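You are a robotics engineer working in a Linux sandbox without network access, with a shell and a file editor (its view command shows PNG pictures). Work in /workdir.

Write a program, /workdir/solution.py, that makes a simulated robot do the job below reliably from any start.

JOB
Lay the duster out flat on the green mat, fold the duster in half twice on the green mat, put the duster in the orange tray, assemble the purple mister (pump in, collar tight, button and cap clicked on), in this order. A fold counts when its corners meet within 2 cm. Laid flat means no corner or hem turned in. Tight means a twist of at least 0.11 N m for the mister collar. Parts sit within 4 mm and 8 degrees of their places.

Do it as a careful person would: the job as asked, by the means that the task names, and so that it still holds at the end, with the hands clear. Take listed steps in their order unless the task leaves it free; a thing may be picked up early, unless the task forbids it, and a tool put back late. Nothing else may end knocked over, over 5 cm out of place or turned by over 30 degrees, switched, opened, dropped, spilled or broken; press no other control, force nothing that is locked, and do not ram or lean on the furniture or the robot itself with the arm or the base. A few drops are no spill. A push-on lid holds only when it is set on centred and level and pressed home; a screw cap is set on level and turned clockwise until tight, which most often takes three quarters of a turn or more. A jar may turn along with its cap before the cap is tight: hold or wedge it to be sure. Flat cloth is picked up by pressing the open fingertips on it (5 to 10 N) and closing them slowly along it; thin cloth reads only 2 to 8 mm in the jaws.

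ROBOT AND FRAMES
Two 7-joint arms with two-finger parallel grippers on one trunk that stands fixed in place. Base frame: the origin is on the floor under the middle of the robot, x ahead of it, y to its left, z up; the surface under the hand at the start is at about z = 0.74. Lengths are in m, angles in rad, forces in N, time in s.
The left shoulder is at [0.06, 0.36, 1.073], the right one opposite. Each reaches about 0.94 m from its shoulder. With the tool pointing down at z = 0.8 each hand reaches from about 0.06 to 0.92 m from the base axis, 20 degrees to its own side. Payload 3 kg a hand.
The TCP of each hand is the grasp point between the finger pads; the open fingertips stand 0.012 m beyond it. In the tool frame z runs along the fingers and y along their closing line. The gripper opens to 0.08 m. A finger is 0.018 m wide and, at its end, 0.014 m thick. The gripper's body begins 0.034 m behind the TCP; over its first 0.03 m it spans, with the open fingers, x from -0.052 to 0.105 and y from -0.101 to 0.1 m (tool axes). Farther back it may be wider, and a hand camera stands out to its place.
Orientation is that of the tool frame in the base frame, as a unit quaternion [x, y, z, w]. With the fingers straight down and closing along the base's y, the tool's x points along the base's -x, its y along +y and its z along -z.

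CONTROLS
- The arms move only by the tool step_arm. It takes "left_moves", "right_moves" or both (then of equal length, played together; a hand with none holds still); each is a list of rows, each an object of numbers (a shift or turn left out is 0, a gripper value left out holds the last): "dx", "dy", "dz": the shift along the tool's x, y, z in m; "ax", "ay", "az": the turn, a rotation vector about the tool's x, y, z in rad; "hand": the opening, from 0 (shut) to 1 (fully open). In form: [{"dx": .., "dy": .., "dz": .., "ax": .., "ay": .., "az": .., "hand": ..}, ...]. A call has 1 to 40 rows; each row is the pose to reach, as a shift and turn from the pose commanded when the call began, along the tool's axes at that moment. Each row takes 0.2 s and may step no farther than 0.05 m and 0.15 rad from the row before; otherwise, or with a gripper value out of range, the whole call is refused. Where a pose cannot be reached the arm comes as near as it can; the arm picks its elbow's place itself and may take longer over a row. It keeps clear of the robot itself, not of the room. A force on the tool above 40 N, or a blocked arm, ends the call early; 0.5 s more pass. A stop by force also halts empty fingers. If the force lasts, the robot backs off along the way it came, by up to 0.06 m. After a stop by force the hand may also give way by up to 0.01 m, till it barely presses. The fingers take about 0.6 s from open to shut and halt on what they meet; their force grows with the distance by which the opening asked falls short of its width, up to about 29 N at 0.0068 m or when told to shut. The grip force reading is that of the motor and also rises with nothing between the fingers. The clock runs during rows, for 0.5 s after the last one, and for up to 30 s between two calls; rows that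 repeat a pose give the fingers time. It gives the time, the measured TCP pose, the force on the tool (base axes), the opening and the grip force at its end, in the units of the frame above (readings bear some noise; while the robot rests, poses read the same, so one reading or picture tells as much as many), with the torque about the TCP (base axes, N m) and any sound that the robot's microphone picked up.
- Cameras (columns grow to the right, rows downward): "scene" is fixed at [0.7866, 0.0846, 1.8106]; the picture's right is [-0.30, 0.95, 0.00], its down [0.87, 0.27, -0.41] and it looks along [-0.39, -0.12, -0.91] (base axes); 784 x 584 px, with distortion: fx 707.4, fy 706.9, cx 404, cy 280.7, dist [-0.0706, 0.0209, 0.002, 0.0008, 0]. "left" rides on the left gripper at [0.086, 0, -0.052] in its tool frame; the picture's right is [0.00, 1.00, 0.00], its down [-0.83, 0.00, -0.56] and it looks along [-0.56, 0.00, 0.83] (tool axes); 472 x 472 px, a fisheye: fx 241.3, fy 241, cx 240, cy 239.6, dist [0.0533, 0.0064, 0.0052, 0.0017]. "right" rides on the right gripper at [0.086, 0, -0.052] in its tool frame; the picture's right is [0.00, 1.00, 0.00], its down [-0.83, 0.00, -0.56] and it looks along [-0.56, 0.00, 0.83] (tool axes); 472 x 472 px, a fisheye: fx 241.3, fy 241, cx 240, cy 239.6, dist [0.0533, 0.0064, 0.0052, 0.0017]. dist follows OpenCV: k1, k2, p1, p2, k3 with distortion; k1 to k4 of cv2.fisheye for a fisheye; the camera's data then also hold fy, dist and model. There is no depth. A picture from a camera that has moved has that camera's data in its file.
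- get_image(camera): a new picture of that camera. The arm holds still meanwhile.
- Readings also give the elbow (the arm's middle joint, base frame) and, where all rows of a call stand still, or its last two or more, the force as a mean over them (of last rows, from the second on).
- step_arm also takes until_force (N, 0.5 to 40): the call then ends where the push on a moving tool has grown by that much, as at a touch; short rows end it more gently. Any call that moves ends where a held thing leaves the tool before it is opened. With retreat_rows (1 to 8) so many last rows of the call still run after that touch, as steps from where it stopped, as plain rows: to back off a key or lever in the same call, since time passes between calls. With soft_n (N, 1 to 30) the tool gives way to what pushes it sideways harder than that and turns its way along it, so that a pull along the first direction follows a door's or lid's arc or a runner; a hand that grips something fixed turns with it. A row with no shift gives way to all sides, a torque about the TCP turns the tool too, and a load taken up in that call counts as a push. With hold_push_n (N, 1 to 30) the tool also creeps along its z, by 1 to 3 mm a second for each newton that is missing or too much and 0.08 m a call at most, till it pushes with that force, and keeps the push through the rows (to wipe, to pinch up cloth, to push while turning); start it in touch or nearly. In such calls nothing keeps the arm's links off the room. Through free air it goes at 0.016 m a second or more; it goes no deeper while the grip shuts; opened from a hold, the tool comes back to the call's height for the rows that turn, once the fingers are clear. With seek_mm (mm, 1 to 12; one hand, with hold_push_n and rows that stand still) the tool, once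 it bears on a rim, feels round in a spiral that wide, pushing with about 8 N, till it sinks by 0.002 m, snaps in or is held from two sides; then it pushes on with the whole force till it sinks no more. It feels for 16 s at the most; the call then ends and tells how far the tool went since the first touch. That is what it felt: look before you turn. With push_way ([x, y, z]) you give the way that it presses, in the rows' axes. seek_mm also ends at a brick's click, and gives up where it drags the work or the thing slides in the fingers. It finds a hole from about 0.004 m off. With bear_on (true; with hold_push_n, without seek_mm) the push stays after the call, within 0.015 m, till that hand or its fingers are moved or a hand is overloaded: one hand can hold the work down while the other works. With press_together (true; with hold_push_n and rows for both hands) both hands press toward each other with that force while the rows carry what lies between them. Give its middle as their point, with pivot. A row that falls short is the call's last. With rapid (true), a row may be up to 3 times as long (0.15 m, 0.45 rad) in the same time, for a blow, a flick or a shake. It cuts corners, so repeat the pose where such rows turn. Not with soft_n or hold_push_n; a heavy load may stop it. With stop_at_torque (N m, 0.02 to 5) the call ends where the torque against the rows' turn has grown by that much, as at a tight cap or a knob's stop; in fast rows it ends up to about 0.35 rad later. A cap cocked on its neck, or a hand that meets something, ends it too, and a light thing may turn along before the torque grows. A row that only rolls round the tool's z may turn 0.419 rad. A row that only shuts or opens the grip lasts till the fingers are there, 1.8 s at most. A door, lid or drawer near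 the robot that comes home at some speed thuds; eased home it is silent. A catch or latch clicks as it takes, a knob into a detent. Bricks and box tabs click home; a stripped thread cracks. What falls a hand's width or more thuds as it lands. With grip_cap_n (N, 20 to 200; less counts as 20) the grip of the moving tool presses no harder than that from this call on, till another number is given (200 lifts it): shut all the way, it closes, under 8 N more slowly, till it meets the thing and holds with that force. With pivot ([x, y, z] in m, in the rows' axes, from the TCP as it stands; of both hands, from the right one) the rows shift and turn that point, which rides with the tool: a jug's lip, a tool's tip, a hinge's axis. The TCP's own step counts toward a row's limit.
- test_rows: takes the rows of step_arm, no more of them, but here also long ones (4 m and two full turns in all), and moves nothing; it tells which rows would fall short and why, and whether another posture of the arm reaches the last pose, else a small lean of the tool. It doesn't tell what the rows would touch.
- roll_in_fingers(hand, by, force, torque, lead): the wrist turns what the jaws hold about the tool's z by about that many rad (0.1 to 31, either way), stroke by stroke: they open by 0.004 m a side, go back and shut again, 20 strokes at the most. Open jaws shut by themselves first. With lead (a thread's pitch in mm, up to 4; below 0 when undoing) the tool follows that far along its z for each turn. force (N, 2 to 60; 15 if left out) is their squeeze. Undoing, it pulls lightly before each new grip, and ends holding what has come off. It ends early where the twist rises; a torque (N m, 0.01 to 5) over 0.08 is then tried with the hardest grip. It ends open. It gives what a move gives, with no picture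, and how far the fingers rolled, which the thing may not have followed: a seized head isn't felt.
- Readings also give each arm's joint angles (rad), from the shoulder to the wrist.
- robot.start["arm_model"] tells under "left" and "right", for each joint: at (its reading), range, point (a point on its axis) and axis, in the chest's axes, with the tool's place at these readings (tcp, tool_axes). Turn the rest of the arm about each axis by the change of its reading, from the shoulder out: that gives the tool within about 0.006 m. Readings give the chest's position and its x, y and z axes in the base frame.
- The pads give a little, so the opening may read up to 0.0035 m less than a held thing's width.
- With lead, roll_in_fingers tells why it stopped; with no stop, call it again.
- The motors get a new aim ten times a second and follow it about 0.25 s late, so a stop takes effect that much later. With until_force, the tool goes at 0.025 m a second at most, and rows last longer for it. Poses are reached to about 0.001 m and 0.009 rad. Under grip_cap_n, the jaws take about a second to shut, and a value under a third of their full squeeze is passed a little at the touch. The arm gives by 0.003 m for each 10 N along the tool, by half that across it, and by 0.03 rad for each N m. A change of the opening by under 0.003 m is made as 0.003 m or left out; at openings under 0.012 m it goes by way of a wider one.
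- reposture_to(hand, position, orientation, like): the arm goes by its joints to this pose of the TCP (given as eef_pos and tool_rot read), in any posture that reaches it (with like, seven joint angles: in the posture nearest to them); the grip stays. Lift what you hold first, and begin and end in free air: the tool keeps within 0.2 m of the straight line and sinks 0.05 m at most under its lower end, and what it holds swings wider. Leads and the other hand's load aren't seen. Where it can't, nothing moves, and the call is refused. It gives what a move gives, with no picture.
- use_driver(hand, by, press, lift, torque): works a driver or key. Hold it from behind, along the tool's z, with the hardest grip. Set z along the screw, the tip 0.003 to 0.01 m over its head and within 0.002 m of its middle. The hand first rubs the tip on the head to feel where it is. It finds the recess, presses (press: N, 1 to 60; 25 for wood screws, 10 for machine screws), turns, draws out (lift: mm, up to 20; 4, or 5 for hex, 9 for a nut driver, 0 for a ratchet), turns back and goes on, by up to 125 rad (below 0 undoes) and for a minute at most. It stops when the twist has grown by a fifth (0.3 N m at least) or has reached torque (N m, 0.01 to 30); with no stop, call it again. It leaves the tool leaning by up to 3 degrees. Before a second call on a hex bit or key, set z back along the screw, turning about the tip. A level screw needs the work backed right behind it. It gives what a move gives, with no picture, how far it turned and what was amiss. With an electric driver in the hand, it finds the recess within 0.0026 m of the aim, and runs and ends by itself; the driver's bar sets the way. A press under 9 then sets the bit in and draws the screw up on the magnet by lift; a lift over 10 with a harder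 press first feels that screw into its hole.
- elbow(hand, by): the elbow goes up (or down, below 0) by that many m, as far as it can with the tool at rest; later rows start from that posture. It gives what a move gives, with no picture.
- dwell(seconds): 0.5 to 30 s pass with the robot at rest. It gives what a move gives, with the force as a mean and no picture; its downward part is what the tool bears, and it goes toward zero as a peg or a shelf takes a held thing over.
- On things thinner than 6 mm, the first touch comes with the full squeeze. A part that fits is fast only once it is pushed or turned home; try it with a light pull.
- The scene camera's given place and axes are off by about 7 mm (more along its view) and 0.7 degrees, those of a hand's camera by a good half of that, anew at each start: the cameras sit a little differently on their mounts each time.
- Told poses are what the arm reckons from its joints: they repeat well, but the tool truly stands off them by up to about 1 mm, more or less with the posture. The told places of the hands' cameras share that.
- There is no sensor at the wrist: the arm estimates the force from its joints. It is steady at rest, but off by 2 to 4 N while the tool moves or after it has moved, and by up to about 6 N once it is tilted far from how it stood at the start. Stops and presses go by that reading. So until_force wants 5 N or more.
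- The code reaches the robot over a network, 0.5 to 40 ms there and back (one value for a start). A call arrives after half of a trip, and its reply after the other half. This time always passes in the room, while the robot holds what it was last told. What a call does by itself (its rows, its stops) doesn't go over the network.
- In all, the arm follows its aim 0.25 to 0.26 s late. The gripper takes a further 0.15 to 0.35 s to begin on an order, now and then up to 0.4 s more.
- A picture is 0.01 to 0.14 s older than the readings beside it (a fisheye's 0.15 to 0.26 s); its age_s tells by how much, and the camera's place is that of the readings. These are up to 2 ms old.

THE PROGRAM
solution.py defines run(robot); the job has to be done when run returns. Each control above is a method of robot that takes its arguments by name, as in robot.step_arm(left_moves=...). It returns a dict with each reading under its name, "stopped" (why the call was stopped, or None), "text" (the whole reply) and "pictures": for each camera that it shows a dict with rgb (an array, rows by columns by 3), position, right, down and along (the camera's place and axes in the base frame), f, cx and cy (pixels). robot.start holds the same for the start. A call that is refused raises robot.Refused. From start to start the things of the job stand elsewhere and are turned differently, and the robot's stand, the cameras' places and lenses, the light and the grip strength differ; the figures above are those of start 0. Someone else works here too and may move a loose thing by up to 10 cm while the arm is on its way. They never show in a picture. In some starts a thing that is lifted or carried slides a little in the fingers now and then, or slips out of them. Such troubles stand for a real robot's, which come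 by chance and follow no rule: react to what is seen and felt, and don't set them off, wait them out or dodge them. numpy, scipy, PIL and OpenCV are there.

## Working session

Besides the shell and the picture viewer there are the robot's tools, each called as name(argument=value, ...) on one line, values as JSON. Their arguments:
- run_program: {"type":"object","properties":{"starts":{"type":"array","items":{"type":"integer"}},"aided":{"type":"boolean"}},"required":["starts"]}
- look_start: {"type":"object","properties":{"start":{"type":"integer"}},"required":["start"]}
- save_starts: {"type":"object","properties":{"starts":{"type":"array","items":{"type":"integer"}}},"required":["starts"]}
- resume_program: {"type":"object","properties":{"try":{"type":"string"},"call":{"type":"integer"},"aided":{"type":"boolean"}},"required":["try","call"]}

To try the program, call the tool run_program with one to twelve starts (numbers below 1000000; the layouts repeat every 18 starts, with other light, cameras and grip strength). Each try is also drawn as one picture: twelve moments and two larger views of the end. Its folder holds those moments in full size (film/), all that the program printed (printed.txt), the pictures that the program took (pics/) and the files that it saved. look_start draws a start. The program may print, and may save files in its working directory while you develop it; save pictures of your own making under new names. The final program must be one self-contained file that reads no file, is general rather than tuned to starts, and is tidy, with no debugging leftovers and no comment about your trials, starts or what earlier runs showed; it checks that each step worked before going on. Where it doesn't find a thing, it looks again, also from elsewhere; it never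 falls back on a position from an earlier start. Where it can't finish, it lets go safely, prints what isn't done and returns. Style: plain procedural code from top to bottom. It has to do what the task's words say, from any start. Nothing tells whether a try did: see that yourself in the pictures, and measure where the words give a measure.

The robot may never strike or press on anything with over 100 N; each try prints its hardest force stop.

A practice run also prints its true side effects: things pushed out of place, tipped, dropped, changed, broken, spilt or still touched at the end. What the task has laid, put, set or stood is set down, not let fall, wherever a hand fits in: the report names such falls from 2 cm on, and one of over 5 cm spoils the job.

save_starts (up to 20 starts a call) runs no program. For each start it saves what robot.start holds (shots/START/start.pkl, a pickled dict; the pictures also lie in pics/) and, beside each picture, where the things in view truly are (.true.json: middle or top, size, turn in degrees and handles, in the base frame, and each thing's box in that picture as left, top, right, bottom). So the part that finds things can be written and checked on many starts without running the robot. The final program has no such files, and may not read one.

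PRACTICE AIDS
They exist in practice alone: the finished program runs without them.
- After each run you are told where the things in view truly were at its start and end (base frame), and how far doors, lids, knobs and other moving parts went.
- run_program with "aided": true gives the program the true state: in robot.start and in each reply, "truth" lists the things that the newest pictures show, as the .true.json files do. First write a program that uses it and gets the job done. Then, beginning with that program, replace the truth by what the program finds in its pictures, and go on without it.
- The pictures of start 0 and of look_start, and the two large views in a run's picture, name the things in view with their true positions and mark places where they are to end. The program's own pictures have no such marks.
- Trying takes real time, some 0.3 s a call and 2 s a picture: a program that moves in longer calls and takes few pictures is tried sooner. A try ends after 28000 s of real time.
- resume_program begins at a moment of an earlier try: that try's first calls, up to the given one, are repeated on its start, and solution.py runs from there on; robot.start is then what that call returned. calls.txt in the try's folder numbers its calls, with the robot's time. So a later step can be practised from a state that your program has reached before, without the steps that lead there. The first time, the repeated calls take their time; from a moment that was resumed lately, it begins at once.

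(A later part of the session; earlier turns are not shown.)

```bash
cd /workdir; cat src/50_cloth_move.py
```

```text
# ---------------------------------------------------------------- handling the duster

DUSTER = 0.30                   # its side
WIDE = 0.056                    # the opening for a pinch that can be smoothed out again
HEM_INSET, END_INSET = 0.042, 0.02
FLAP = 0.045                    # so much of a pinched hem hangs below the fingertips
TOUCH = MAT_TOP + TIP + 0.002   # the TCP's height with the fingertips on one layer
LIGHT = (0.002, 0.0, -0.002, -0.003)
FIRM = (-0.002, -0.003, -0.0035)
CLUTTER = 0.803                 # beside the mat the hands stay above this height


def at_mat(x, y):
    mat = now["mat"]
    return mat[:2] + x * heading(mat[2]) + y * heading(mat[2] + np.pi / 2)


def is_clear(q):
    """Whether the hand's body keeps off the bottle and above what stands beside the mat."""
    points = body_points(q)
    beside = np.abs((points[:, :2] - now["mat"][:2]) @ heading(now["mat"][2] + np.pi / 2)) > now["mat"][3] + 0.006
    near = np.linalg.norm(points[:, :2] - now["bottle"][:2], axis=1) < 0.036
    return not ((beside & (points[:, 2] < CLUTTER)) | (near & (points[:, 2] < 0.885))).any()


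def reachable(hand, q):
    """The pose, leaning as far as the arm needs, and raised so that the hand's body clears the mat."""
    q = leaned_to_reach(hand, q)
    return shifted(q, [0, 0, max(0.0, MAT_TOP + 0.012 - body_points(q)[:, 2].min())])


def pinch_pose(hand, xy, yaws, pitches=(0.1, 0.0, 0.22, -0.12, -0.25)):
    """The first pose with one of these yaws and pitches in which the hand can pinch at xy; None if there is none."""
    for yaw in yaws:
        for pitch in pitches:
            q = unwound(hand, pose(xy, TOUCH + 0.007 * max(0.0, abs(pitch) - 0.1), yaw, pitch))
            if can_reach(hand, q) and is_clear(q):
                return q
    return None


def corner_pose(hand, tip, along, inward, insets=(END_INSET, HEM_INSET)):
    """The pose on a corner with the fingers closing across its hem; along leads from the tip along that hem."""
    return pinch_pose(hand, tip + insets[0] * along + insets[1] * inward, bearing(along) + np.array([0.0, 0.12, -0.12, 0.24, -0.24]))


def holding(hands, least=0.0011):
    return all(least < opening(hand) < 0.02 for hand in hands)


def press_along(poses, step, widths=None):
    """Fingertips on cloth meet brief jolts; the move is taken up again after them."""
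    for _ in range(3):
        if not follow({hand: [q] for hand, q in poses.items()}, step, 0.14, widths, rest=1):
            break


def close_on(poses, heights, width, least=0.0017):
    """Press the open fingertips on the cloth and close them, at each of these heights in turn till all hands have cloth."""
    empty = list(poses)
    for number, height in enumerate(heights):
        if number:
            set_jaws(dict.fromkeys(empty, width))
        for _ in range(4):
            if max(map(opening, empty)) > 0.014:
                press_along({hand: shifted(poses[hand], [0, 0, height]) for hand in empty if opening(hand) > 0.014}, 0.005)
            if not set_jaws(dict.fromkeys(empty, 0.0))["stopped"]:
                break
        log("PINCH", height, [(hand, float(tool(hand)[2].round(4)), opening(hand), now[hand + "_force"][2]) for hand in empty])  #dev
        empty = [hand for hand in poses if not holding([hand], least)]
        if not empty:
            break
    return holding(poses)


def pinch(poses, heights=FIRM, width=WIDE):
    if any(q is None for q in poses.values()):
        log("MISS no pinch pose", poses)  #dev
        return False
    if travel({hand: shifted(q, [0, 0, 0.04]) for hand, q in poses.items()}, widths=dict.fromkeys(poses, width), rest=1):
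        return False
    follow({hand: [shifted(q, [0, 0, 0.012])] for hand, q in poses.items()}, 0.03, 0.14)
    return close_on(poses, heights, width)


def lift(hands, by=0.08):
    return follow({hand: [leaned_to_reach(hand, shifted(tool(hand), [0, 0, by]))] for hand in hands}, 0.04, 0.14)


def let_go(hands, width=0.04):
    """Open and rise. Shutting and opening once more frees cloth that clings to a pad."""
    set_jaws(dict.fromkeys(hands, width))
    lift(hands)
    set_jaws(dict.fromkeys(hands, 0.0))
    set_jaws(dict.fromkeys(hands, width))


def look_at_duster():
    travel({"right": parking("right")})
    return cloth_view(look_from("left", view_pose("left", now["mat"][:2], 1.14, 0.0, 0.4)))


def hanging_shape(shots, top):
    """The points under the hand at which all the pictures show the duster."""
    line = np.arange(-0.15, 0.15, 0.004)
    points = np.stack(np.meshgrid(top[0] + line, top[1] + line, top[2] - np.arange(0.1, 0.42, 0.004), indexing="ij"), -1)
    votes, empty = 0, False
    for shot in shots:
        red, blue, _ = tints(shot["rgb"])
        woven = grown(closed(opened((red > 0.3) & (blue > -0.2) & (blue < 0.25), 1), 13), 1)
        pixels = project(shot, points)
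        seen, hit = in_sight(shot, pixels), sample(woven.astype(np.uint8), pixels) > 0
        votes, empty = votes + (seen & hit), empty | (seen & ~hit)
    labels, count = ndimage.label((votes >= 2) & ~empty, np.ones((3, 3, 3)))
    sizes = np.bincount(labels.ravel())[1:]
    return points[labels == 1 + np.argmax(sizes)] if count and sizes.max() > 300 else None


def take_any_edge(view, attempt):
    """The left hand pinches the outline: of a heap anywhere, else a little way from a corner."""
    depth = ndimage.distance_transform_edt(view["mask"]) * view["cell"]
    places = cell_places(view)
    middle, ring = places[view["mask"]].mean(0), places[(np.abs(depth - min(0.026, 0.8 * depth.max())) < 0.001) & on_mat(places, 0.015)]
    spots = [tip["at"] + 0.105 * tip[way] for tip in cloth_tips(view) if is_corner(tip) for way in ("ahead", "behind")]
    way = heading((2.2, 1.0, 3.3, 0.2)[attempt % 4])
    spread = cloth_area(view) > 0.4 * DUSTER ** 2
    costs = np.linalg.norm(ring - max(spots, key=lambda spot: spot @ way), axis=1) if spread and spots else -ring @ way
    for spot in ring[np.argsort(costs)[::40]]:
        q = pinch_pose("left", spot, bearing(middle - spot) + np.add.outer([0.0, 0.3, -0.3, 0.7, -0.7, 1.2, -1.2], [0.0, np.pi]).ravel())
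        if q is not None:
            return pinch({"left": q}, *((FIRM, 0.045) if spread and attempt else (LIGHT, 0.034)))
    return False


def take_lowest_corner():
    """The left hand hangs the duster up and the right one takes its lowest point, which is a corner."""
    top = leaned_to_reach("left", pose(at_mat(-0.05, 0.0), now["top"], -1.2))
    move("left", shifted(tool("left"), [0, 0, 0.12]), unwound("left", top), step=0.06)
    if not holding(["left"]):
        return False
    shots = []
    for yaw in (0.6, 2.1, 1.35):
        swing("right", view_pose("right", top[:2], top[2] - 0.23, yaw, -0.75, 0.28))
        set_jaws({"right": FULL_OPEN})
        shots.append(picture("right"))
    shape = hanging_shape(shots, top)
    if shape is None or not holding(["left"]):
        return False
    lowest = shape[:, 2].min()
    tip = shape[shape[:, 2] < lowest + 0.003]
    tip = tip[np.argmin(np.linalg.norm(tip - tip.mean(0), axis=1))]
    grip = shape[(np.abs(shape[:, 2] - lowest - 0.022) < 0.005) & (np.linalg.norm(shape - tip, axis=1) < 0.045)].mean(0)
    log("HANG", top[:3], "lowest", shape[shape[:, 2] < lowest + 0.003].mean(0), "grip", grip, truth("duster"))  #dev
    goal = pose(grip[:2], grip[2], 1.7, now["under"])
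    swing("right", shifted(goal, -0.11 * axes(goal)[:, 2] - 0.01 * UP))
    creep("right", shifted(goal, -0.02 * axes(goal)[:, 2] - 0.01 * UP), goal, rest=1)
    set_jaws({"right": 0.0})
    log("TAKEN", opening("left"), opening("right"), truth("duster"))  #dev
    return holding(HANDS)


def held_pair(middle, way, z, span, pitches=(0.0, 0.0)):
    """The two hands' poses, side by side and facing this way, with their cameras outward."""
    return {hand: reachable(hand, pose(middle + SIDE[hand] * span / 2 * heading(way + np.pi / 2), z, way - SIDE[hand] * np.pi / 2, pitch))
            for hand, pitch in zip(HANDS, pitches)}


def move_pair(steps, *limits, hands=HANDS, **options):
    return follow({hand: [unwound(hand, step[hand]) for step in steps] for hand in hands}, *limits, **options)


def hands_apart():
    return float(np.linalg.norm(tool("left")[:3] - tool("right")[:3]))


def laying_arc(start, end, high, low):
    """Places and heights along which hanging cloth is drawn onto a top, its lower end first and always a little taut."""
    return [(start + (end - start) * share, low + (high - low) * (1 - share ** 1.5)) for share in np.linspace(0.0, 1.0, 12)]


def hang_up(there):
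    """Both hands lift the duster clear of the mat and bring it to these poses. Tells whether they still hold it."""
    here, there = {hand: tool(hand) for hand in HANDS}, {hand: unwound(hand, there[hand]) for hand in HANDS}
    lines = [(poses["left"] - poses["right"])[:2] for poses in (here, there)]
    ready = []
    for share in np.linspace(0.1, 1.0, 6):
        between = {hand: here[hand] + share * (there[hand] - here[hand]) for hand in HANDS}
        middle = (between["left"] + between["right"])[:2] / 2
        span = np.linalg.norm(lines, axis=1) @ [1 - share, share]
        half = span / 2 * heading(bearing(lines[0]) + share * wrap(bearing(lines[1]) - bearing(lines[0])))
        ready.append({hand: reachable(hand, np.r_[middle + SIDE[hand] * half, there[hand][2] + 0.05, between[hand][3:]]) for hand in HANDS})
    stop = move_pair(ready + [there], 0.05, 0.2, rest=2)
    log("READY", stop, opening("left"), opening("right"), truth("duster"))  #dev
    return not stop and holding(HANDS)


def pull_taut(most):
    """The hands move apart till the cloth pulls. Returns the span at which it is just slack."""
    half = (tool("left") - tool("right"))[:3] * max(0.0, most / hands_apart() - 1) / 2
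    before = hands_apart()  #dev
    follow({hand: [shifted(tool(hand), SIDE[hand] * half)] for hand in HANDS}, 0.003, 0.14, until_force=5)
    log("TAUT", round(before, 4), round(hands_apart(), 4), now["left_force"], now["right_force"], opening("left"), opening("right"))  #dev
    return hands_apart() - 0.005


def lay_down(arc):
    """Both hands follow the arc. Tells whether they still hold the duster."""
    stop = move_pair(arc, 0.045, 0.14)
    log("LAID", stop, opening("left"), opening("right"), now["left_force"], now["right_force"], truth("duster"))  #dev
    if now.get("peek"): picture("left"); picture("right")  #dev
    return not stop and holding(HANDS)


def put_hem_down(hands, forward):
    """The hem hangs from the pinch as a flap; drawing back on the way down lays it out ahead."""
    steps = ((0.003, 0.017), (0.02, 0.027), (0.04, 0.037))
    follow({hand: [shifted(tool(hand), np.r_[-back * forward, -down]) for back, down in steps] for hand in hands}, 0.012, 0.14)
    let_go(hands, 0.03)


def tug(corners):
    """Shut fingertips press on the very corners and draw them along the mat; corners gives each hand's pose and shift."""
    poses = {hand: q for hand, (q, _) in corners.items()}
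    if travel({hand: shifted(q, [0, 0, 0.03]) for hand, q in poses.items()}, 0.9, dict.fromkeys(poses, 0.0), rest=1):
        return
    follow({hand: [shifted(q, [0, 0, 0.01])] for hand, q in poses.items()}, 0.03, 0.14)
    press_along({hand: shifted(q, [0, 0, -0.001]) for hand, q in poses.items()}, 0.005)
    press_along({hand: shifted(q, np.r_[by, -0.001]) for hand, (q, by) in corners.items()}, 0.01)
    log("TUGGED", {h: c[1].round(3) for h, c in corners.items()}, [now[h + "_force"] for h in corners], truth("duster"))  #dev
    lift(list(poses))


def slack_places(view, drawn):
    """The hem that was drawn this way is slack. Returns for each hand a pose on its corner and the way that this has to go or,
    with the corners in their places, the same for the spot where a hem bows in the most. Returns also how much is amiss."""
    edges = cloth_edges(view, 4)
    if len(edges) < 4:
        return {}, np.inf
    number = int(np.argmax([np.cos(edge["inward"] - drawn) for edge in edges]))
    smooth, _, slack, _ = edges[number:] + edges[:number]
    if min(edge["length"] for edge in edges) < DUSTER - 0.1 or abs(smooth["length"] - DUSTER) > 0.014 or not all(map(is_corner, smooth["tips"])):
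        return {}, np.inf
    out, middle = heading(smooth["inward"]), (smooth["tips"][0]["at"] + smooth["tips"][1]["at"]) / 2
    places, amiss = {}, 0.0
    for tip, side in zip(slack["tips"], (-1, 1)):
        aside = heading(smooth["inward"] + side * np.pi / 2)
        hand, need = "left" if aside[1] > 0 else "right", middle + DUSTER * out + DUSTER / 2 * aside - tip["at"]
        places[hand] = (corner_pose(hand, tip["end"], -aside, -out, (0.009, 0.011)), need + 0.004 * (out + aside))
        amiss = max(amiss, need @ out, need @ aside, 0.5 * np.linalg.norm(need))
    if amiss < 0.009:
        bows = [((edge["tips"][0]["edge"] - edge["tips"][0]["at"]) @ heading(edge["inward"]), edge) for edge in edges]
        bow, edge = max(bows, key=lambda one: one[0].max())
        spot, inward, amiss = edge["tips"][0]["edge"][np.argmax(bow)], heading(edge["inward"]), bow.max()
        hand = "left" if spot[1] > now["mat"][1] - 0.05 else "right"
        yaws = edge["inward"] + np.array([1, -1]) * np.pi / 2
        places = {hand: (pinch_pose(hand, spot + 0.011 * inward, yaws), -(amiss + 0.004) * inward)}
    return (places, amiss) if amiss > 0.008 and all(q is not None for q, _ in places.values()) else ({}, np.inf)


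def give_up_grips():
    """Lower whatever the hands hold onto the middle of the mat, and let go."""
    set_jaws({hand: 0.0 if opening(hand) < 0.02 else opening(hand) for hand in HANDS}, 3)
    hand = "left" if holding(["left"]) else "right"
    other = "left" if hand == "right" else "right"
    let_go([other])
    if holding([hand]):
        travel({other: parking(other)}, 1.08)
        steps = [pose(at_mat(x, 0.0), z, -SIDE[hand] * 1.2) for x, z in ((0.06, 1.17), (0.04, 1.0), (-0.06, 0.78))]
        move(hand, raised(hand, tool(hand), 1.12), *[unwound(hand, reachable(hand, q)) for q in steps], step=0.05)
    let_go([hand])


def take_second_corner():
    """Laid down by both hands, the duster is a triangle. Its tip is the corner next to the right hand's."""
    taut, way = np.clip(hands_apart(), 0.22, 0.4), 0.12
    span = min(taut, 0.29)
    end = at_mat(-0.125, -0.115) + span / 2 * heading(way + np.pi / 2)
    move_pair([held_pair(end + 0.12 * heading(way), way, 1.15, taut)], 0.05, 0.2, rest=2)
    arc = [held_pair(middle, way, z, span) for middle, z in laying_arc(end + 0.28 * heading(way), end, 1.01, 0.8)]
    if not hang_up(arc[0]) or not lay_down(arc[1:]):
        return False
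    set_jaws({"left": 0.04})
    aside = shifted(pose(at_mat(-0.135, -0.125), 0.815, np.pi / 2), [0, 0, 0, 0, 0.1, -0.35])
    creep("left", shifted(tool("left"), [0.03, 0, 0.1]), step=0.04)
    swing("right", aside)
    view = cloth_view(look_from("left", view_pose("left", at_mat(0.01, 0.1), 1.14, -0.3, 0.4)))
    tips = [] if view is None else [tip for tip in cloth_tips(view) if is_corner(tip, 2.0)]
    tips = [tip for tip in tips if 0.17 < np.linalg.norm(tip["at"] - aside[:2]) < 0.32 and tip["behind"] @ unit(aside[:2] - tip["at"]) > 0.8]
    log("APEX", now["npic"], [(t["at"] - now["mat"][:2], t["angle"], np.linalg.norm(t["at"] - aside[:2])) for t in tips], truth("duster"))  #dev
    if not tips:
        return False
    tip = min(tips, key=lambda tip: bearing(tip["at"] - aside[:2]))
    inward = heading(bearing(tip["behind"]) - np.pi / 2)
    return pinch({"left": corner_pose("left", tip["at"], tip["behind"], inward)})


def hem_grips(view, inward):
    """The two hands' poses on the ends of the hem from which the duster lies this way; None if they can't take it."""
    rim = cloth_rim(view)
    first, last = (np.argmax(rim @ heading(inward + side * 0.75 * np.pi)) for side in (1, -1))
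    hem = np.roll(rim, -first, 0)[:(last - first) % len(rim)]
    if np.linalg.norm(rim[last] - rim[first]) < 0.19:
        return None
    hem = hem[len(hem) // 5:-len(hem) // 5]
    along = np.linalg.svd(hem - hem.mean(0), full_matrices=False)[2][0]
    along, inward = along * np.sign(along[1]), along[::-1] * [1, -1]
    inward = inward * np.sign(inward @ (rim.mean(0) - hem.mean(0)))
    line = np.arange(-46, 47) * view["cell"]
    offsets = np.stack(np.meshgrid(line, line, indexing="ij"), -1)
    pads = (np.abs(offsets @ along) < END_INSET - 0.002) & (np.abs(offsets @ inward) < HEM_INSET - 0.002)
    places = cell_places(view)
    places = places[(cv2.erode(view["mask"].astype(np.uint8), pads.astype(np.uint8)) > 0) & on_mat(places, 0.012)]
    if len(places) < 100:
        return None
    poses = {hand: pinch_pose(hand, places[np.argmax(places @ (SIDE[hand] * along - inward))],
                              bearing(-SIDE[hand] * along) + np.array([0.0, 0.12, -0.12, 0.24, -0.24])) for hand in HANDS}
    log("HEM", round(float(np.linalg.norm(rim[last] - rim[first])), 3), round(bearing(inward), 2), {h: None if q is None else (q[:2] - now["mat"][:2]).round(3) for h, q in poses.items()})  #dev
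    if any(q is None for q in poses.values()) or np.linalg.norm((poses["left"] - poses["right"])[:2]) < 0.16:
        return None
    return poses


def spread_out(drawn):
    """The hands hold a hem by its ends. They hang the duster up and draw it this way onto the mat, so that the trailing hem lies smooth."""
    ahead = np.cos(drawn)
    start = at_mat(np.clip(now["mat"][0] - 0.2 * ahead, 0.31, 0.845) - now["mat"][0], 0.02)
    if lift(HANDS, 0.12) or not hang_up(held_pair(start, 0.0, 1.0, max(0.2, hands_apart() - 0.012), (0.1, 0.1))):
        return False
    span = pull_taut(DUSTER - 0.025)
    if not lay_down([held_pair(middle, 0.0, z, span, (0.1, 0.1)) for middle, z in laying_arc(start, at_mat(0.09 * ahead, 0.02), 1.0, TOUCH + FLAP)]):
        return False
    put_hem_down(HANDS, heading(drawn))
    return True


def is_square(view, sides, slack):
    """Whether the duster lies on the mat with four clean corners and sides of these lengths."""
    edges = cloth_edges(view)
    lengths = np.sort([edge["length"] for edge in edges])
    return (len(edges) == 4 and all(is_corner(edge["tips"][0]) and edge["stray"] < slack + 0.004 for edge in edges)
            and np.abs(lengths - np.repeat(sorted(sides), 2)).max() < slack and on_mat(cloth_rim(view), -0.004).all())


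def lay_flat():
    """Returns the view of the flat duster, or None."""
    hangings, passes, tugs, drawn, before = 0, 0, 0, None, np.inf
    while True:
        view = look_at_duster()
        show(view)  #dev
        if view is None or is_square(view, (DUSTER, DUSTER), 0.011):
            return view
        spread = drawn is not None and cloth_area(view) > 0.47 * DUSTER ** 2
        places, amiss = slack_places(view, drawn) if spread and tugs < 4 else ({}, np.inf)
        poses = hem_grips(view, drawn) if spread and passes < 5 else None
        if places and amiss < 0.75 * before + 0.008:
            tug(places)
            tugs, before, done = tugs + 1, amiss, True
        elif poses:
            passes, tugs, before = passes + 1, 0, np.inf
            if not pinch(poses) and max(map(opening, HANDS)) < 0.02:
                let_go(HANDS, WIDE)
                continue
            drawn = np.pi - drawn
            done = holding(HANDS) and spread_out(drawn)
        elif hangings < now.get("most", 12):
            hangings, passes, tugs, drawn, before = hangings + 1, 0, 0, 0.0, np.inf
            done = take_any_edge(view, hangings - 1) and take_lowest_corner() and take_second_corner() and spread_out(drawn)
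        else:
            return None
        if not done:
            log("MISS")  #dev
            give_up_grips()
            drawn = None


def middle_line(view, facing):
    """The middles of the duster's left and right edges, for one who faces this way, and the way from the right one to the left."""
    edges = sorted(cloth_edges(view, 4), key=lambda edge: np.sin(edge["inward"] - facing))
    left, right = (edge_middle(edge) for edge in (edges[0], edges[-1]))
    return left, right, unit(left - right)


def hang_and_lay(middle, way, draw, pitches, layers):
    """The hands lift the line that they hold till the halves hang together. Facing this way, they lay these down by drawing that way."""
    hang, low = MAT_TOP + TIP + DUSTER / 2 - 0.014, TOUCH + 0.002 * layers + 0.002
    line = (tool("left") - tool("right"))[:2]
    span = np.linalg.norm(line) - 0.004
    if move_pair([held_pair(tool("right")[:2] + line / 2, bearing(line) - np.pi / 2, hang + 0.025, span, pitches)], 0.04, 0.14):
        return False
    if now.get("peek"): log("SLACK", opening("left"), opening("right"), *gaps(bearing(line) - np.pi / 2), truth("duster"))  #dev
    span = pull_taut(span + now.get("pull", 0.024)) + 0.003
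    if now.get("peek"): picture("left"); picture("right"); log("HANGS", now["npic"], *gaps(bearing(line) - np.pi / 2), truth("duster"))  #dev
    end = middle + (DUSTER / 4 - 0.022) * heading(draw)
    arc = [held_pair(place, way, z, span, pitches) for place, z in laying_arc(end - 0.165 * heading(draw), end, hang, low)]
    if not hang_up(arc[0]) or not lay_down(arc[1:]):
        return False
    let_go(HANDS, 0.03)
    return True


def fold_once(view):
    left, right, across = middle_line(view, 0.0)
    poses = {"left": pinch_pose("left", left - 0.017 * across, [bearing(-across)]),
             "right": pinch_pose("right", right + 0.017 * across, [bearing(across)])}
    return pinch(poses, FIRM, 0.045) and hang_and_lay(at_mat(-0.025, -0.005), np.pi / 4, -0.75 * np.pi, (0.1, 0.1), 2)


def fold_again(view):
    """A pinch takes only the layer that it touches. So the left fingertips push the upper layer back from the open edge,
    and rock over onto the strip of the lower one that this lays bare."""
    left, right, across = middle_line(view, -np.pi / 4)
    back = 0.001 * heading(bearing(across) + np.pi / 2)
    pushing = [pinch_pose("left", left + back - inside * across, [bearing(-across)], (pitch,))
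               for inside, pitch in ((0.005, 0.3), (0.027, 0.3), (0.022, 0.0), (0.016, -0.3))]
    fold = pinch_pose("right", right + back + 0.015 * across, [bearing(across)], (-0.33,))
    middle = at_mat(np.clip(now["tray"][0][0] - now["mat"][0] - 0.17, -0.03, 0.05), -0.02)
    way = bearing(now["tray"][0] - middle) + np.pi / 4
    if any(q is None for q in pushing + [fold]):
        return False
    if travel({"left": shifted(pushing[0], [0, 0, 0.04]), "right": shifted(fold, np.r_[-0.08 * across, 0.05])}, widths=dict.fromkeys(HANDS, 0.05), rest=1):
        return False
    creep("left", shifted(pushing[0], [0, 0, 0.012]))
    follow({"left": [shifted(q, [0, 0, -0.001]) for q in pushing]}, 0.005, 0.1)
    if now.get("peek"): picture("left"); log("PUSH", now["npic"], tool("left"), pushing[-1], now["left_force"], truth("duster"))  #dev
    creep("right", shifted(fold, [0, 0, 0.02]), shifted(fold, [0, 0, 0.012]))
    if not close_on({"left": shifted(tool("left"), [0, 0, -0.001]), "right": shifted(fold, [0, 0, -0.001])}, FIRM, 0.05):
        return False
    if now.get("peek"): picture("left"); picture("right"); log("NECK", now["npic"], truth("duster"))  #dev
    return hang_and_lay(middle, way, way, (-0.3, -0.33), 4)


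# ---------------------------------------------------------------- the tray

TRAY_SIDE, TRAY_RIM, TRAY_FLOOR = 0.21, 0.775, 0.744


def look_for_tray():
    """The tray's middle and turn, or None."""
    spots = [at_mat(0.12, -0.3), at_mat(0.0, -0.5), at_mat(0.15, -0.55), at_mat(0.1, 0.0)]
    for _ in range(6):
        spot = spots.pop(0) if spots else None
        if spot is None:
            break
        view = top_view(look_from("right", view_pose("right", spot, 1.15, 0.0, 0.28, 0.07)), spot, 0.4, TRAY_RIM, 0.002)
        red, blue, _ = tints(view["rgb"])
        for patch in patches(opened((red > 0.28) & (blue < -0.55) & view["seen"], 4), 1500)[:1]:
            box = to_world(view, cv2.boxPoints(cv2.minAreaRect(outline(patch))))
            log("TRAYBOX", now["npic"], box.mean(0), np.linalg.norm(box - np.roll(box, 1, 0), axis=1), truth("duster tray"))  #dev
            if np.abs(np.linalg.norm(box - np.roll(box, 1, 0), axis=1) - TRAY_SIDE).max() < 0.014:
                return box.mean(0), wrap(4 * bearing(box[1] - box[0])) / 4
            spots.insert(0, box.mean(0))
    return None


def off_tray(points):
    """How far outside the tray's rim these points lie."""
    middle, turn = now["tray"]
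    return np.maximum(*(np.abs((points[..., :2] - middle) @ heading(turn + side)) for side in (0.0, np.pi / 2))) - TRAY_SIDE / 2


def draw_into_tray(view):
    """Hung from one hand, the folded duster would collapse. So the right hand takes the corner where all layers join,
    and draws the duster low over the tray's rim and on to its far corner."""
    middle, turn = now["tray"]
    tips = [edge["tips"][0] for edge in cloth_edges(view, 4)]
    tip = min(tips, key=lambda tip: np.linalg.norm(tip["at"] - middle))
    inward = bearing(np.mean([one["at"] for one in tips], 0) - tip["at"])
    q = pinch_pose("right", tip["end"] + 0.017 * heading(inward), [inward], (0.0, 0.1, 0.2))
    travel({"left": parking("left")})
    if not pinch({"right": q}, FIRM, 0.066):
        return False
    if now.get("peek"): picture("right")  #dev
    way = bearing(middle - q[:2])
    diagonal = way - wrap(4 * (way - turn - np.pi / 4)) / 4
    bend, end = middle - 0.05 * heading(way), middle + 0.088 * heading((way + 3 * diagonal) / 4)
    line = np.r_[np.linspace(q[:2], bend, 14)[1:], np.linspace(bend, end, 8)[1:]]
    line = np.array([place + unit(place - now["bottle"][:2]) * max(0.0, 0.15 - np.linalg.norm(place - now["bottle"][:2])) for place in line])
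    heights = np.interp(-off_tray(line), [-0.07, -0.03, 0.035, 0.07], [0.766, 0.798, 0.798, 0.774])
    heights[-7:] = np.minimum.accumulate(heights[-7:])
    steps = [unwound("right", leaned_to_reach("right", pose(place, z, inward))) for place, z in zip(line, heights)]
    while now.get("peek") and len(steps) > 6:  #dev
        stop = creep("right", *steps[:7]); steps = steps[7:]; picture("right"); log("DRAWN", now["npic"], stop, opening("right"), truth("duster"))  #dev
    done = not creep("right", *steps) and holding(["right"])
    let_go(["right"], 0.024)
    return done
```

```bash
cd /workdir; cat src/10_motion.py src/15_hand.py src/40_cloth_see.py dev/show.py dev/mh.py dev/f3.sh dev/devhead.py
```

```text
import cv2
import numpy as np
from scipy import ndimage
from scipy.optimize import least_squares
from scipy.spatial.transform import Rotation

cv2.setNumThreads(1)

TABLE = 0.74
TIP = 0.012                     # the fingertips stand this far beyond the TCP
FULL_OPEN = 0.08
HANDS = ("left", "right")
SIDE = {"left": 1.0, "right": -1.0}
SHOULDER = {"left": np.array([0.06, 0.36, 1.073]), "right": np.array([0.06, -0.36, 1.073])}
DOWN = np.diag([-1.0, 1.0, -1.0])
UP = np.array([0.0, 0.0, 1.0])

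now = {}                        # the robot, its latest readings and what has been measured so far


# ---------------------------------------------------------------- poses
# A pose is [x, y, z, yaw, lean_x, lean_y]: the tool points down, is turned by yaw about the vertical
# (its camera then lies toward yaw + pi) and is leaned by a level rotation vector.

def unit(v):
    v = np.asarray(v, float)
    return v / (np.linalg.norm(v) + 1e-12)


def heading(angle):
    return np.array([np.cos(angle), np.sin(angle)])


def bearing(v):
    return float(np.arctan2(v[1], v[0]))


def wrap(angle):
    return (angle + np.pi) % (2 * np.pi) - np.pi


def turned(vector):
    return Rotation.from_rotvec(vector).as_matrix()


def pose(xy, z, yaw, pitch=0.0, roll=0.0):
    """A positive pitch raises the hand's camera."""
    lean = pitch * heading(yaw + np.pi / 2) - roll * heading(yaw)
    return np.array([xy[0], xy[1], z, yaw, lean[0], lean[1]])


def shifted(q, by):
    return q + np.r_[by, np.zeros(6 - len(by))]


def axes(q):
    return turned([q[4], q[5], 0.0]) @ turned([0.0, 0.0, q[3]]) @ DOWN


def middle_yaw(hand, q):
    """The yaw at which the last joint is in the middle of its range."""
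    wrist = q[:3] - 0.207 * axes(q)[:, 2]
    return bearing(wrist - SHOULDER[hand]) - SIDE[hand] * 0.9


def unwound(hand, q):
    """The same pose with the yaw counted so that the wrist can turn to it."""
    middle = middle_yaw(hand, q)
    return np.r_[q[:3], middle + wrap(q[3] - middle), q[4:]]


def pose_of(hand, point, matrix):
    swing = np.cross(-UP, matrix[:, 2])
    lean = unit(swing) * np.arctan2(np.linalg.norm(swing), -matrix[2, 2])
    upright = turned(-lean) @ matrix @ DOWN
    return unwound(hand, np.r_[point, bearing(upright[:, 0]), lean[:2]])


def tool(hand):
    return pose_of(hand, np.array(now[hand + "_eef_pos"]), Rotation.from_quat(now[hand + "_tool_rot"]).as_matrix())


def stretch(hand, q):
    """The distance from the shoulder to the wrist."""
    along = axes(q)[:, 2]
    back = SHOULDER[hand] - (q[:3] - 0.207 * along)
    return float(np.linalg.norm(back - 0.088 * unit(back - along * (back @ along))))


def can_reach(hand, q):
    return 0.24 < stretch(hand, q) < 0.705 and abs(wrap(q[3] - middle_yaw(hand, q))) < 2.35


def leaned_to_reach(hand, q):
    """The pose, with the fingers leaning outward as far as the arm needs to get there."""
    out = unit((q[:3] - SHOULDER[hand])[:2])
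    for lean in np.arange(0.0, 1.1, 0.02):
        trial = shifted(q, [0, 0, 0, 0, lean * out[1], -lean * out[0]])
        if stretch(hand, trial) < 0.69:
            break
    return trial


def arm_frames(hand, joints):
    """A point on each joint's axis, these axes, and the tool's place and axes."""
    model = now["arm_model"][hand]
    matrix, shift = np.array(now["chest axes"], float).T, np.array(now["chest position"], float)
    points, spins = np.array(model["point"]), np.array(model["axis"])
    steps = turned(spins * (joints - model["at"])[:, None])
    for i, step in enumerate(steps):
        point = points[i].copy()
        points[i], spins[i] = shift + matrix @ point, matrix @ spins[i]
        shift, matrix = shift + matrix @ (point - step @ point), matrix @ step
    return points, spins, shift + matrix @ model["tcp"], matrix @ np.array(model["tool_axes"]).T


def posture(hand, q):
    """Joint angles for the pose, with the elbow up and no joint near its end; None if there are none."""
    low, high = np.array(now["arm_model"][hand]["range"]).T
    joints = np.array([0.5, 0.1, 0.0, 2.0, 0.0, 1.05, -0.4])
    start = pose_of(hand, *arm_frames(hand, joints)[2:])
    for share in np.r_[np.linspace(0.07, 1.0, 14), np.ones(26)]:
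        aim = start + (unwound(hand, q) - start) * share
        points, spins, place, matrix = arm_frames(hand, joints)
        error = np.r_[aim[:3] - place, Rotation.from_matrix(axes(aim) @ matrix.T).as_rotvec()]
        jacobian = np.r_[np.cross(spins, place - points).T, spins.T]
        inverse = jacobian.T @ np.linalg.inv(jacobian @ jacobian.T + 2e-4 * np.eye(6))
        spare = np.linalg.svd(jacobian)[2][-1]
        pull = -0.5 * ((2 * joints - low - high) / (high - low)) ** 9 - 0.3 * joints * [0, 0, 1, 0, 0, 0, 0]
        change = inverse @ error + spare * (spare @ pull)
        joints = np.clip(joints + change / max(1.0, 2 * np.abs(change).max()), low + 0.04, high - 0.04)
    return joints if np.linalg.norm(error[:3]) < 0.002 and np.linalg.norm(error[3:]) < 0.01 else None


# ---------------------------------------------------------------- moving

def order(control, **arguments):
    started = time.time()  #dev
    reply = getattr(now["robot"], control)(**arguments)
    now.update({name: value for name, value in reply.items() if name != "pictures"})
    log_call(control, arguments, reply, started)  #dev
    return reply


def opening(hand):
    return now[hand + "_gripper_width"]


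def row_to(start, goal, width=None):
    back = axes(start).T
    change = np.r_[back @ (goal[:3] - start[:3]), Rotation.from_matrix(back @ axes(goal)).as_rotvec()]
    row = dict(zip(("dx", "dy", "dz", "ax", "ay", "az"), map(float, change)))
    if width is not None:
        row["hand"] = float(np.clip(width / FULL_OPEN, 0.0, 1.0))
    return row


def follow(paths, step=0.08, turn=0.3, widths=None, rest=0, **options):
    """Move the hands together through their lists of poses. Returns why they were stopped, or None."""
    widths = widths or {}
    last = {hand: tool(hand) for hand in paths}
    track = []
    for goals in zip(*paths.values()):
        goals = dict(zip(paths, goals))
        count = max(max(np.linalg.norm((goals[h] - last[h])[:3]) / step, np.linalg.norm((goals[h] - last[h])[3:]) / turn)
                    for h in paths)
        count = max(1, int(np.ceil(count - 0.02)))
        track += [{h: last[h] + (goals[h] - last[h]) * (i + 1) / count for h in paths} for i in range(count)]
        last = goals
    track += [last] * rest
    if step > 0.048 or turn > 0.145:
        options["rapid"] = True
    while track:
        start = {hand: tool(hand) for hand in paths}
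        count = 1
        while count < min(40, len(track)) and all(np.linalg.norm((track[count][h] - start[h])[3:]) < 3.0 for h in paths):
            count += 1
        rows = {h + "_moves": [row_to(start[h], goals[h], widths.get(h)) for goals in track[:count]] for h in paths}
        aim, track = track[count - 1], track[count:]
        if order("step_arm", **rows, **options)["stopped"]:
            return now["stopped"]
        if any(np.linalg.norm(gap[:3]) > 0.02 or np.linalg.norm(gap[3:]) > 0.1 for gap in (tool(h) - aim[h] for h in paths)):
            return "out of reach"
    return None


def move(hand, *goals, width=None, **options):
    return follow({hand: list(goals)}, widths={hand: width}, **options)


def creep(hand, *goals, step=0.03, **options):
    return move(hand, *goals, step=step, turn=0.14, **options)


def set_jaws(widths, rows=1, **options):
    moves = {hand + "_moves": [{"hand": float(np.clip(width / FULL_OPEN, 0.0, 1.0))}] * rows for hand, width in widths.items()}
    return order("step_arm", **moves, **options)


def swing(hand, q):
    """Go to a pose through free air, and into a good posture for it."""
    joints = posture(hand, q)
    try:
        if joints is not None:
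            return order("reposture_to", hand=hand, position=q[:3].tolist(), like=joints.tolist(),
                         orientation=Rotation.from_matrix(axes(q)).as_quat().tolist())["stopped"]
    except now["robot"].Refused as error:
        log("REFUSED", hand, q.round(3), joints.round(2), error)  #dev
        pass
    log("NO POSTURE", hand, q.round(3), joints)  #dev
    return move(hand, unwound(hand, q))


def raised(hand, q, height):
    return leaned_to_reach(hand, np.r_[q[:2], height, q[3:]]) if q[2] < height - 0.005 else q


def travel(goals, height=0.98, widths=None, **options):
    """Up to a safe height, across, and down to the goals."""
    far = {hand: q for hand, q in sorted(goals.items()) if np.abs((unwound(hand, q) - tool(hand)) * [10, 10, 0, 1, 1, 1]).max() > 0.1}
    low = {hand: [raised(hand, tool(hand), height)] for hand in far if tool(hand)[2] < height - 0.005}
    stop = follow(low) if low else None
    if all(tool(hand)[2] > min(0.9, height - 0.01) for hand in low):
        stop = None
    for hand, goal in far.items():
        stop = stop or swing(hand, raised(hand, goal, height))
    return stop or follow({hand: [unwound(hand, goal)] for hand, goal in goals.items()}, widths=widths, **options)


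def parking(hand):
    return pose([0.40, SIDE[hand] * 0.42 + now.get("mat", [0.0, 0.1])[1]], 1.08, 0.0)


# ---------------------------------------------------------------- the hand's shape, in the tool frame

def block(x, y, z):
    lines = [np.linspace(low, high, int(np.ceil((high - low) / 0.009)) + 1) for low, high in (x, y, z)]
    grid = np.stack(np.meshgrid(*lines, indexing="ij"), -1)
    shell = np.ones(grid.shape[:3], bool)
    shell[1:-1, 1:-1, 1:-1] = False
    return grid[shell]


BODY = np.concatenate([block((-0.021, 0.021), (-0.102, 0.102), (-0.07, -0.034)),
                       block((-0.032, 0.032), (-0.102, 0.102), (-0.105, -0.07)),
                       block((-0.053, -0.028), (-0.017, 0.017), (-0.078, -0.038)),
                       block((0.073, 0.109), (-0.016, 0.016), (-0.08, -0.044)),
                       block((0.03, 0.073), (-0.012, 0.012), (-0.1, -0.06)),
                       block((-0.045, 0.045), (-0.045, 0.045), (-0.2, -0.105)),
                       block((-0.07, -0.03), (-0.07, -0.03), (-0.14, -0.1))])
FINGER = np.array([[x, share * np.interp(z, [-0.034, 0.0, TIP], [0.026, 0.016, 0.014]), z]
                   for x in (-0.0095, -0.003, 0.003, 0.0095) for share in (0.0, 0.33, 0.67, 1.0)
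                   for z in np.linspace(-0.034, TIP, 9)])


def body_points(q):
    return q[:3] + BODY @ axes(q).T


def finger_points(q, width):
    one = FINGER + [0.0, width / 2, 0.0]
    return q[:3] + np.concatenate([one, one * [1, -1, 1]]) @ axes(q).T


# ---------------------------------------------------------------- seeing the duster

def on_mat(points, margin=0.0):
    mat = now["mat"]
    offset = np.asarray(points)[..., :2] - mat[:2]
    return np.maximum(np.abs(offset @ heading(mat[2])), np.abs(offset @ heading(mat[2] + np.pi / 2))) < mat[3] - margin


def cell_places(view):
    return to_world(view, np.stack(np.meshgrid(*map(np.arange, view["seen"].shape[::-1])), -1))


def cloth_view(shot, centre=None, z=MAT_TOP + 0.002):
    """A top view with the duster's mask, or None where it isn't to be seen."""
    view = top_view(shot, now["mat"][:2] if centre is None else centre, 0.29, z)
    red, blue, light = tints(view["rgb"])
    mat = on_mat(cell_places(view), 0.004) & view["seen"]
    green = mat & (red < -0.35)
    bare = np.median(red[green]) if green.sum() > 500 else -0.65
    dyed = opened((red > 0.3) & (blue > -0.2) & (blue < 0.25) & view["seen"], 1)
    woven = closed(dyed, 14)
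    mask = opened(np.where(mat, (red > 0.55 * bare) & (blue < 0.3) & grown(dyed, 24), woven), 2)
    found = [p for p in patches(mask, 3000) if (p & dyed).sum() > 0.35 * p.sum()]
    if not found:
        return None
    view.update(mask=ndimage.binary_fill_holes(found[0]), red=red, light=light)
    return view


def cloth_rim(view):
    """The outline, counter-clockwise, with a point every millimetre."""
    rim = to_world(view, ndimage.gaussian_filter1d(outline(view["mask"]), 2.0, axis=0, mode="wrap"))
    rim = rim if cv2.contourArea(rim.astype(np.float32), True) > 0 else rim[::-1]
    run = np.r_[0.0, np.cumsum(np.linalg.norm(np.diff(rim, axis=0), axis=1))]
    return np.stack([np.interp(np.arange(0.0, run[-1], 0.001), run, rim[:, k]) for k in (0, 1)], 1)


def cloth_tips(view, most=99):
    """The outline's tips, counter-clockwise: where their two edges would meet, the ways along these, and the outline to the next tip.
    Where there are too many, those are left out that add the least to the area between them."""
    rim = cloth_rim(view)
    ahead, behind = np.roll(rim, -35, 0) - rim, np.roll(rim, 35, 0) - rim
    angles = (np.arctan2(behind[:, 1], behind[:, 0]) - np.arctan2(ahead[:, 1], ahead[:, 0])) % (2 * np.pi)
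    found = np.flatnonzero((angles == ndimage.minimum_filter1d(angles, 70, mode="wrap")) & (angles < 2.25))
    while len(found) > most:
        found = np.delete(found, np.argmax([cv2.contourArea(np.delete(rim[found], i, 0).astype(np.float32)) for i in range(len(found))]))
    tips = []
    for index, following in zip(found, np.r_[found[1:], found[:1] + len(rim)]):
        runs = [rim[(index + way * np.arange(14, 72)) % len(rim)] for way in (1, -1)]
        ways = [np.linalg.svd(run - run.mean(0), full_matrices=False)[2][0] for run in runs]
        ways = [way * np.sign(way @ (run[-1] - run[0])) for way, run in zip(ways, runs)]
        steps = np.linalg.lstsq(np.c_[ways[0], -ways[1]], runs[1].mean(0) - runs[0].mean(0), rcond=None)[0]
        meeting = runs[0].mean(0) + steps[0] * ways[0]
        blunt = np.linalg.norm(meeting - rim[index])
        tips.append({"at": meeting if blunt < 0.02 else rim[index], "end": rim[index], "ahead": ways[0], "behind": ways[1],
                     "blunt": blunt, "angle": (bearing(ways[1]) - bearing(ways[0])) % (2 * np.pi), "edge": rim[np.arange(index, following) % len(rim)]})
    return tips


def is_corner(tip, leeway=1.0):
    return abs(tip["angle"] - np.pi / 2) < 0.3 * leeway and tip["blunt"] < 0.012 * leeway


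def cloth_edges(view, most=99):
    """The edges from tip to tip: both tips, the length, how far the outline strays from it, and the way into the cloth."""
    tips = cloth_tips(view, most)
    edges = []
    for first, second in zip(tips, tips[1:] + tips[:1]):
        inward = bearing(second["at"] - first["at"]) + np.pi / 2
        edges.append({"tips": (first, second), "length": np.linalg.norm(second["at"] - first["at"]), "inward": wrap(inward),
                      "stray": np.abs((first["edge"] - first["at"]) @ heading(inward)).max()})
    return edges


def edge_middle(edge):
    """The point of the outline halfway between the edge's tips."""
    first, second = (tip["at"] for tip in edge["tips"])
    line = edge["tips"][0]["edge"]
    return line[np.argmin(np.abs((line - (first + second) / 2) @ (second - first)))]


def cloth_area(view):
    return view["mask"].sum() * view["cell"] ** 2


def show(v,tag='flat?'):
    if v is None: log('LOOK',now['npic'],tag,'call',now['calls'],'t',now['time'],0); return
    log('LOOK',now['npic'],tag,'call',now['calls'],'t',now['time'],round(cloth_area(v)/0.09,3),[(int(e['length']*1000),int(e['stray']*1000)) for e in cloth_edges(v)],truth('duster'))
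def gaps(way):
    c=np.array(truth('duster')['own_corners']); m=c.mean(0)
    return 'along',((c-m)[:,:2]@heading(way)*1000).round(),'across',((c-m)[:,:2]@heading(way+np.pi/2)*1000).round(),'max',round(1000*max(np.linalg.norm(a-b) for a in c for b in c))
NAME={'bottle':'mister bottle','pump':'mister pump','collar':'mister collar','button':'spray button','cap':'mister cap'}
OFF={'bottle':0.0625,'pump':0.052,'collar':-0.003,'button':0,'cap':0}
def error_of(kind,part):
    kind=kind.split()[0]; t=truth(NAME[kind])
    return None if t is None else ((part[:3]-OFF[kind]*part[3:]-t['centre'])*1000).round(1)
def check_held(hand,kind,held,tag):
    if not now.get('truth'): return
    shot=picture(hand); t=truth(NAME[kind]); b=truth('mister bottle'); p=truth('mister pump')
    part=out_of_hand(tool(hand),held); e=error_of(kind,part)
    seen,share=fit_part([shot],kind,part,(0.003,0.003,0.003,0.1),(6,3,2,1.5))
    log(tag,kind,'p%d'%now['npic'],'call',now['calls'],'err(tool)',None if e is None else (e@axes(tool(hand))).round(1),'seen',((into_hand(tool(hand),seen)-held)*[1000,1000,1000,57,57,57]).round(1),round(share,2),'true',t and (t['centre'],t['tilt']),'bottle',b and b['centre'][:2],'pump',p and p['centre'])
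def in_tool(hand,kind,part):
    e=error_of(kind,part)
    return None if e is None else (e@axes(tool(hand))).round(1)
def keep_note(**k):
    pickle.dump(k,open(f"n{now['npic']:03d}.pkl",'wb'))
def true_offset(kind):
    t=truth(NAME[kind]); b=truth('mister bottle'); p=truth('mister pump')
    if t is None or b is None: return None
    return ((np.array(t['centre'])-b['centre'])[:2]*1000).round(1), t['centre'][2], t['tilt'], 'bottle', b['centre'][:2], b['tilt'], 'pump', p and (((np.array(p['centre'])-b['centre'])[:2]*1000).round(1), p['tilt'])
def dev_stage():
    view=look_at_duster(); pts=cell_places(view)[view['mask']][::20]
    c=[at_mat(x,y) for x in np.arange(-0.15,0.16,0.03) for y in np.arange(-0.13,0.14,0.03)]
    c=[p for p in c if 0.42<p[0]<0.62 and p[1]<0.2]
    now['stage']=max(c,key=lambda p:min(np.linalg.norm(pts-p,axis=1).min(),0.11)-0.1*p[1])
    log('STAGE',now['stage'],np.linalg.norm(pts-now['stage'],axis=1).min())
cd /workdir; r=$1; date; python3 dev/st.py $r c | sed -n '/fold1/,$p' | grep -v 'N *$' | cut -c1-330;  python3 dev/raw.py 4 0.8 1 $r:${2:-3,4,5,6,7,8,10,11}
import time, pickle, os, sys
def log(*a):
    with open('log.txt', 'a') as f: print(*a, file=f)
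def truth(name):
    d = [x for x in now.get('truth', []) if x['name'] == name]
    return d[0] if d else None
def log_call(control, arguments, reply, started):
    now['calls'] = now.get('calls', 0) + 1
    with open('moves.pkl', 'ab') as f: pickle.dump((control, arguments, {k: v for k, v in reply.items() if k.startswith(('left_', 'right_', 'time', 'stopped'))}), f)
    if control == 'get_image':
        log(f"#{now['calls']} image {arguments['camera']} -> p{now.get('npic', 0) + 1:03d}"); return
    hs = [h for h in HANDS if h + '_moves' in arguments or arguments.get('hand') == h]
    opts = {k: v for k, v in arguments.items() if not k.endswith('_moves') and k != 'rapid'}
    n = max([len(v) for k, v in arguments.items() if k.endswith('_moves')] + [0])
    s = f"#{now['calls']} t={now['time']:.1f} ({time.time() - started:.0f}s) {control if control != 'step_arm' else ''} n{n} {opts or ''}"
    for h in hs:
        s += f" {h[0].upper()} {np.round(tool(h)[:3], 4).tolist()} {np.round(tool(h)[3:], 2).tolist()} F{now[h + '_force']} w{opening(h)} J{np.round(now[h + '_joint angles'], 1).tolist()}"
    extra = [l for l in reply['text'].split('\n') if not l.startswith(('time', 'left_', 'right_', 'chest', 'left joints', 'right joints', 'truth'))]
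    log(s, ('| ' + ' '.join(extra)[:260]) if extra else '')
def keep_picture(shot):
    now['npic'] = now.get('npic', 0) + 1
    pickle.dump(dict(shot, truth=now.get('truth'), mat=now.get('mat'), mount=now.get('mount'), cream=now.get('cream'), call=now['calls']), open(f"p{now['npic']:03d}.pkl", 'wb'))
def begin(robot):
    now.clear(); now.update({k: v for k, v in robot.start.items() if k != 'pictures'}, robot=robot)
def start_number():
    return int(os.getcwd().split('start')[-1])
def restore(run, n):
    p = pickle.load(open(f'/workdir/runs/{run}/p{n:03d}.pkl', 'rb')); now['mat'] = p['mat']; now['mount'] = p['mount']
    get_cream(run, p)
def get_cream(run, p):
    if p.get('cream'): now['cream'] = p['cream']; return
    if now.get('cream_of') == run.split('_')[1]: return
    import glob
    for r in [run] + [os.path.basename(d) for d in sorted(glob.glob('/workdir/runs/*_' + run.split('_')[1]))[::-1]]:
        if not os.path.exists(f'/workdir/runs/{r}/p008.pkl'): continue
        ps = [pickle.load(open(f'/workdir/runs/{r}/p{n:03d}.pkl', 'rb')) for n in range(1, 9)]
        if ps[0].get('mount') is None and [q['camera'][0] for q in ps] == list('rrrrllll'):
            measure_table_colour(ps); now['cream_of'] = run.split('_')[1]; return
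```

```bash
cd /workdir; cut -c1-420 runs/075_start9/printed.txt | tail -30
```

```text
(no output)
```

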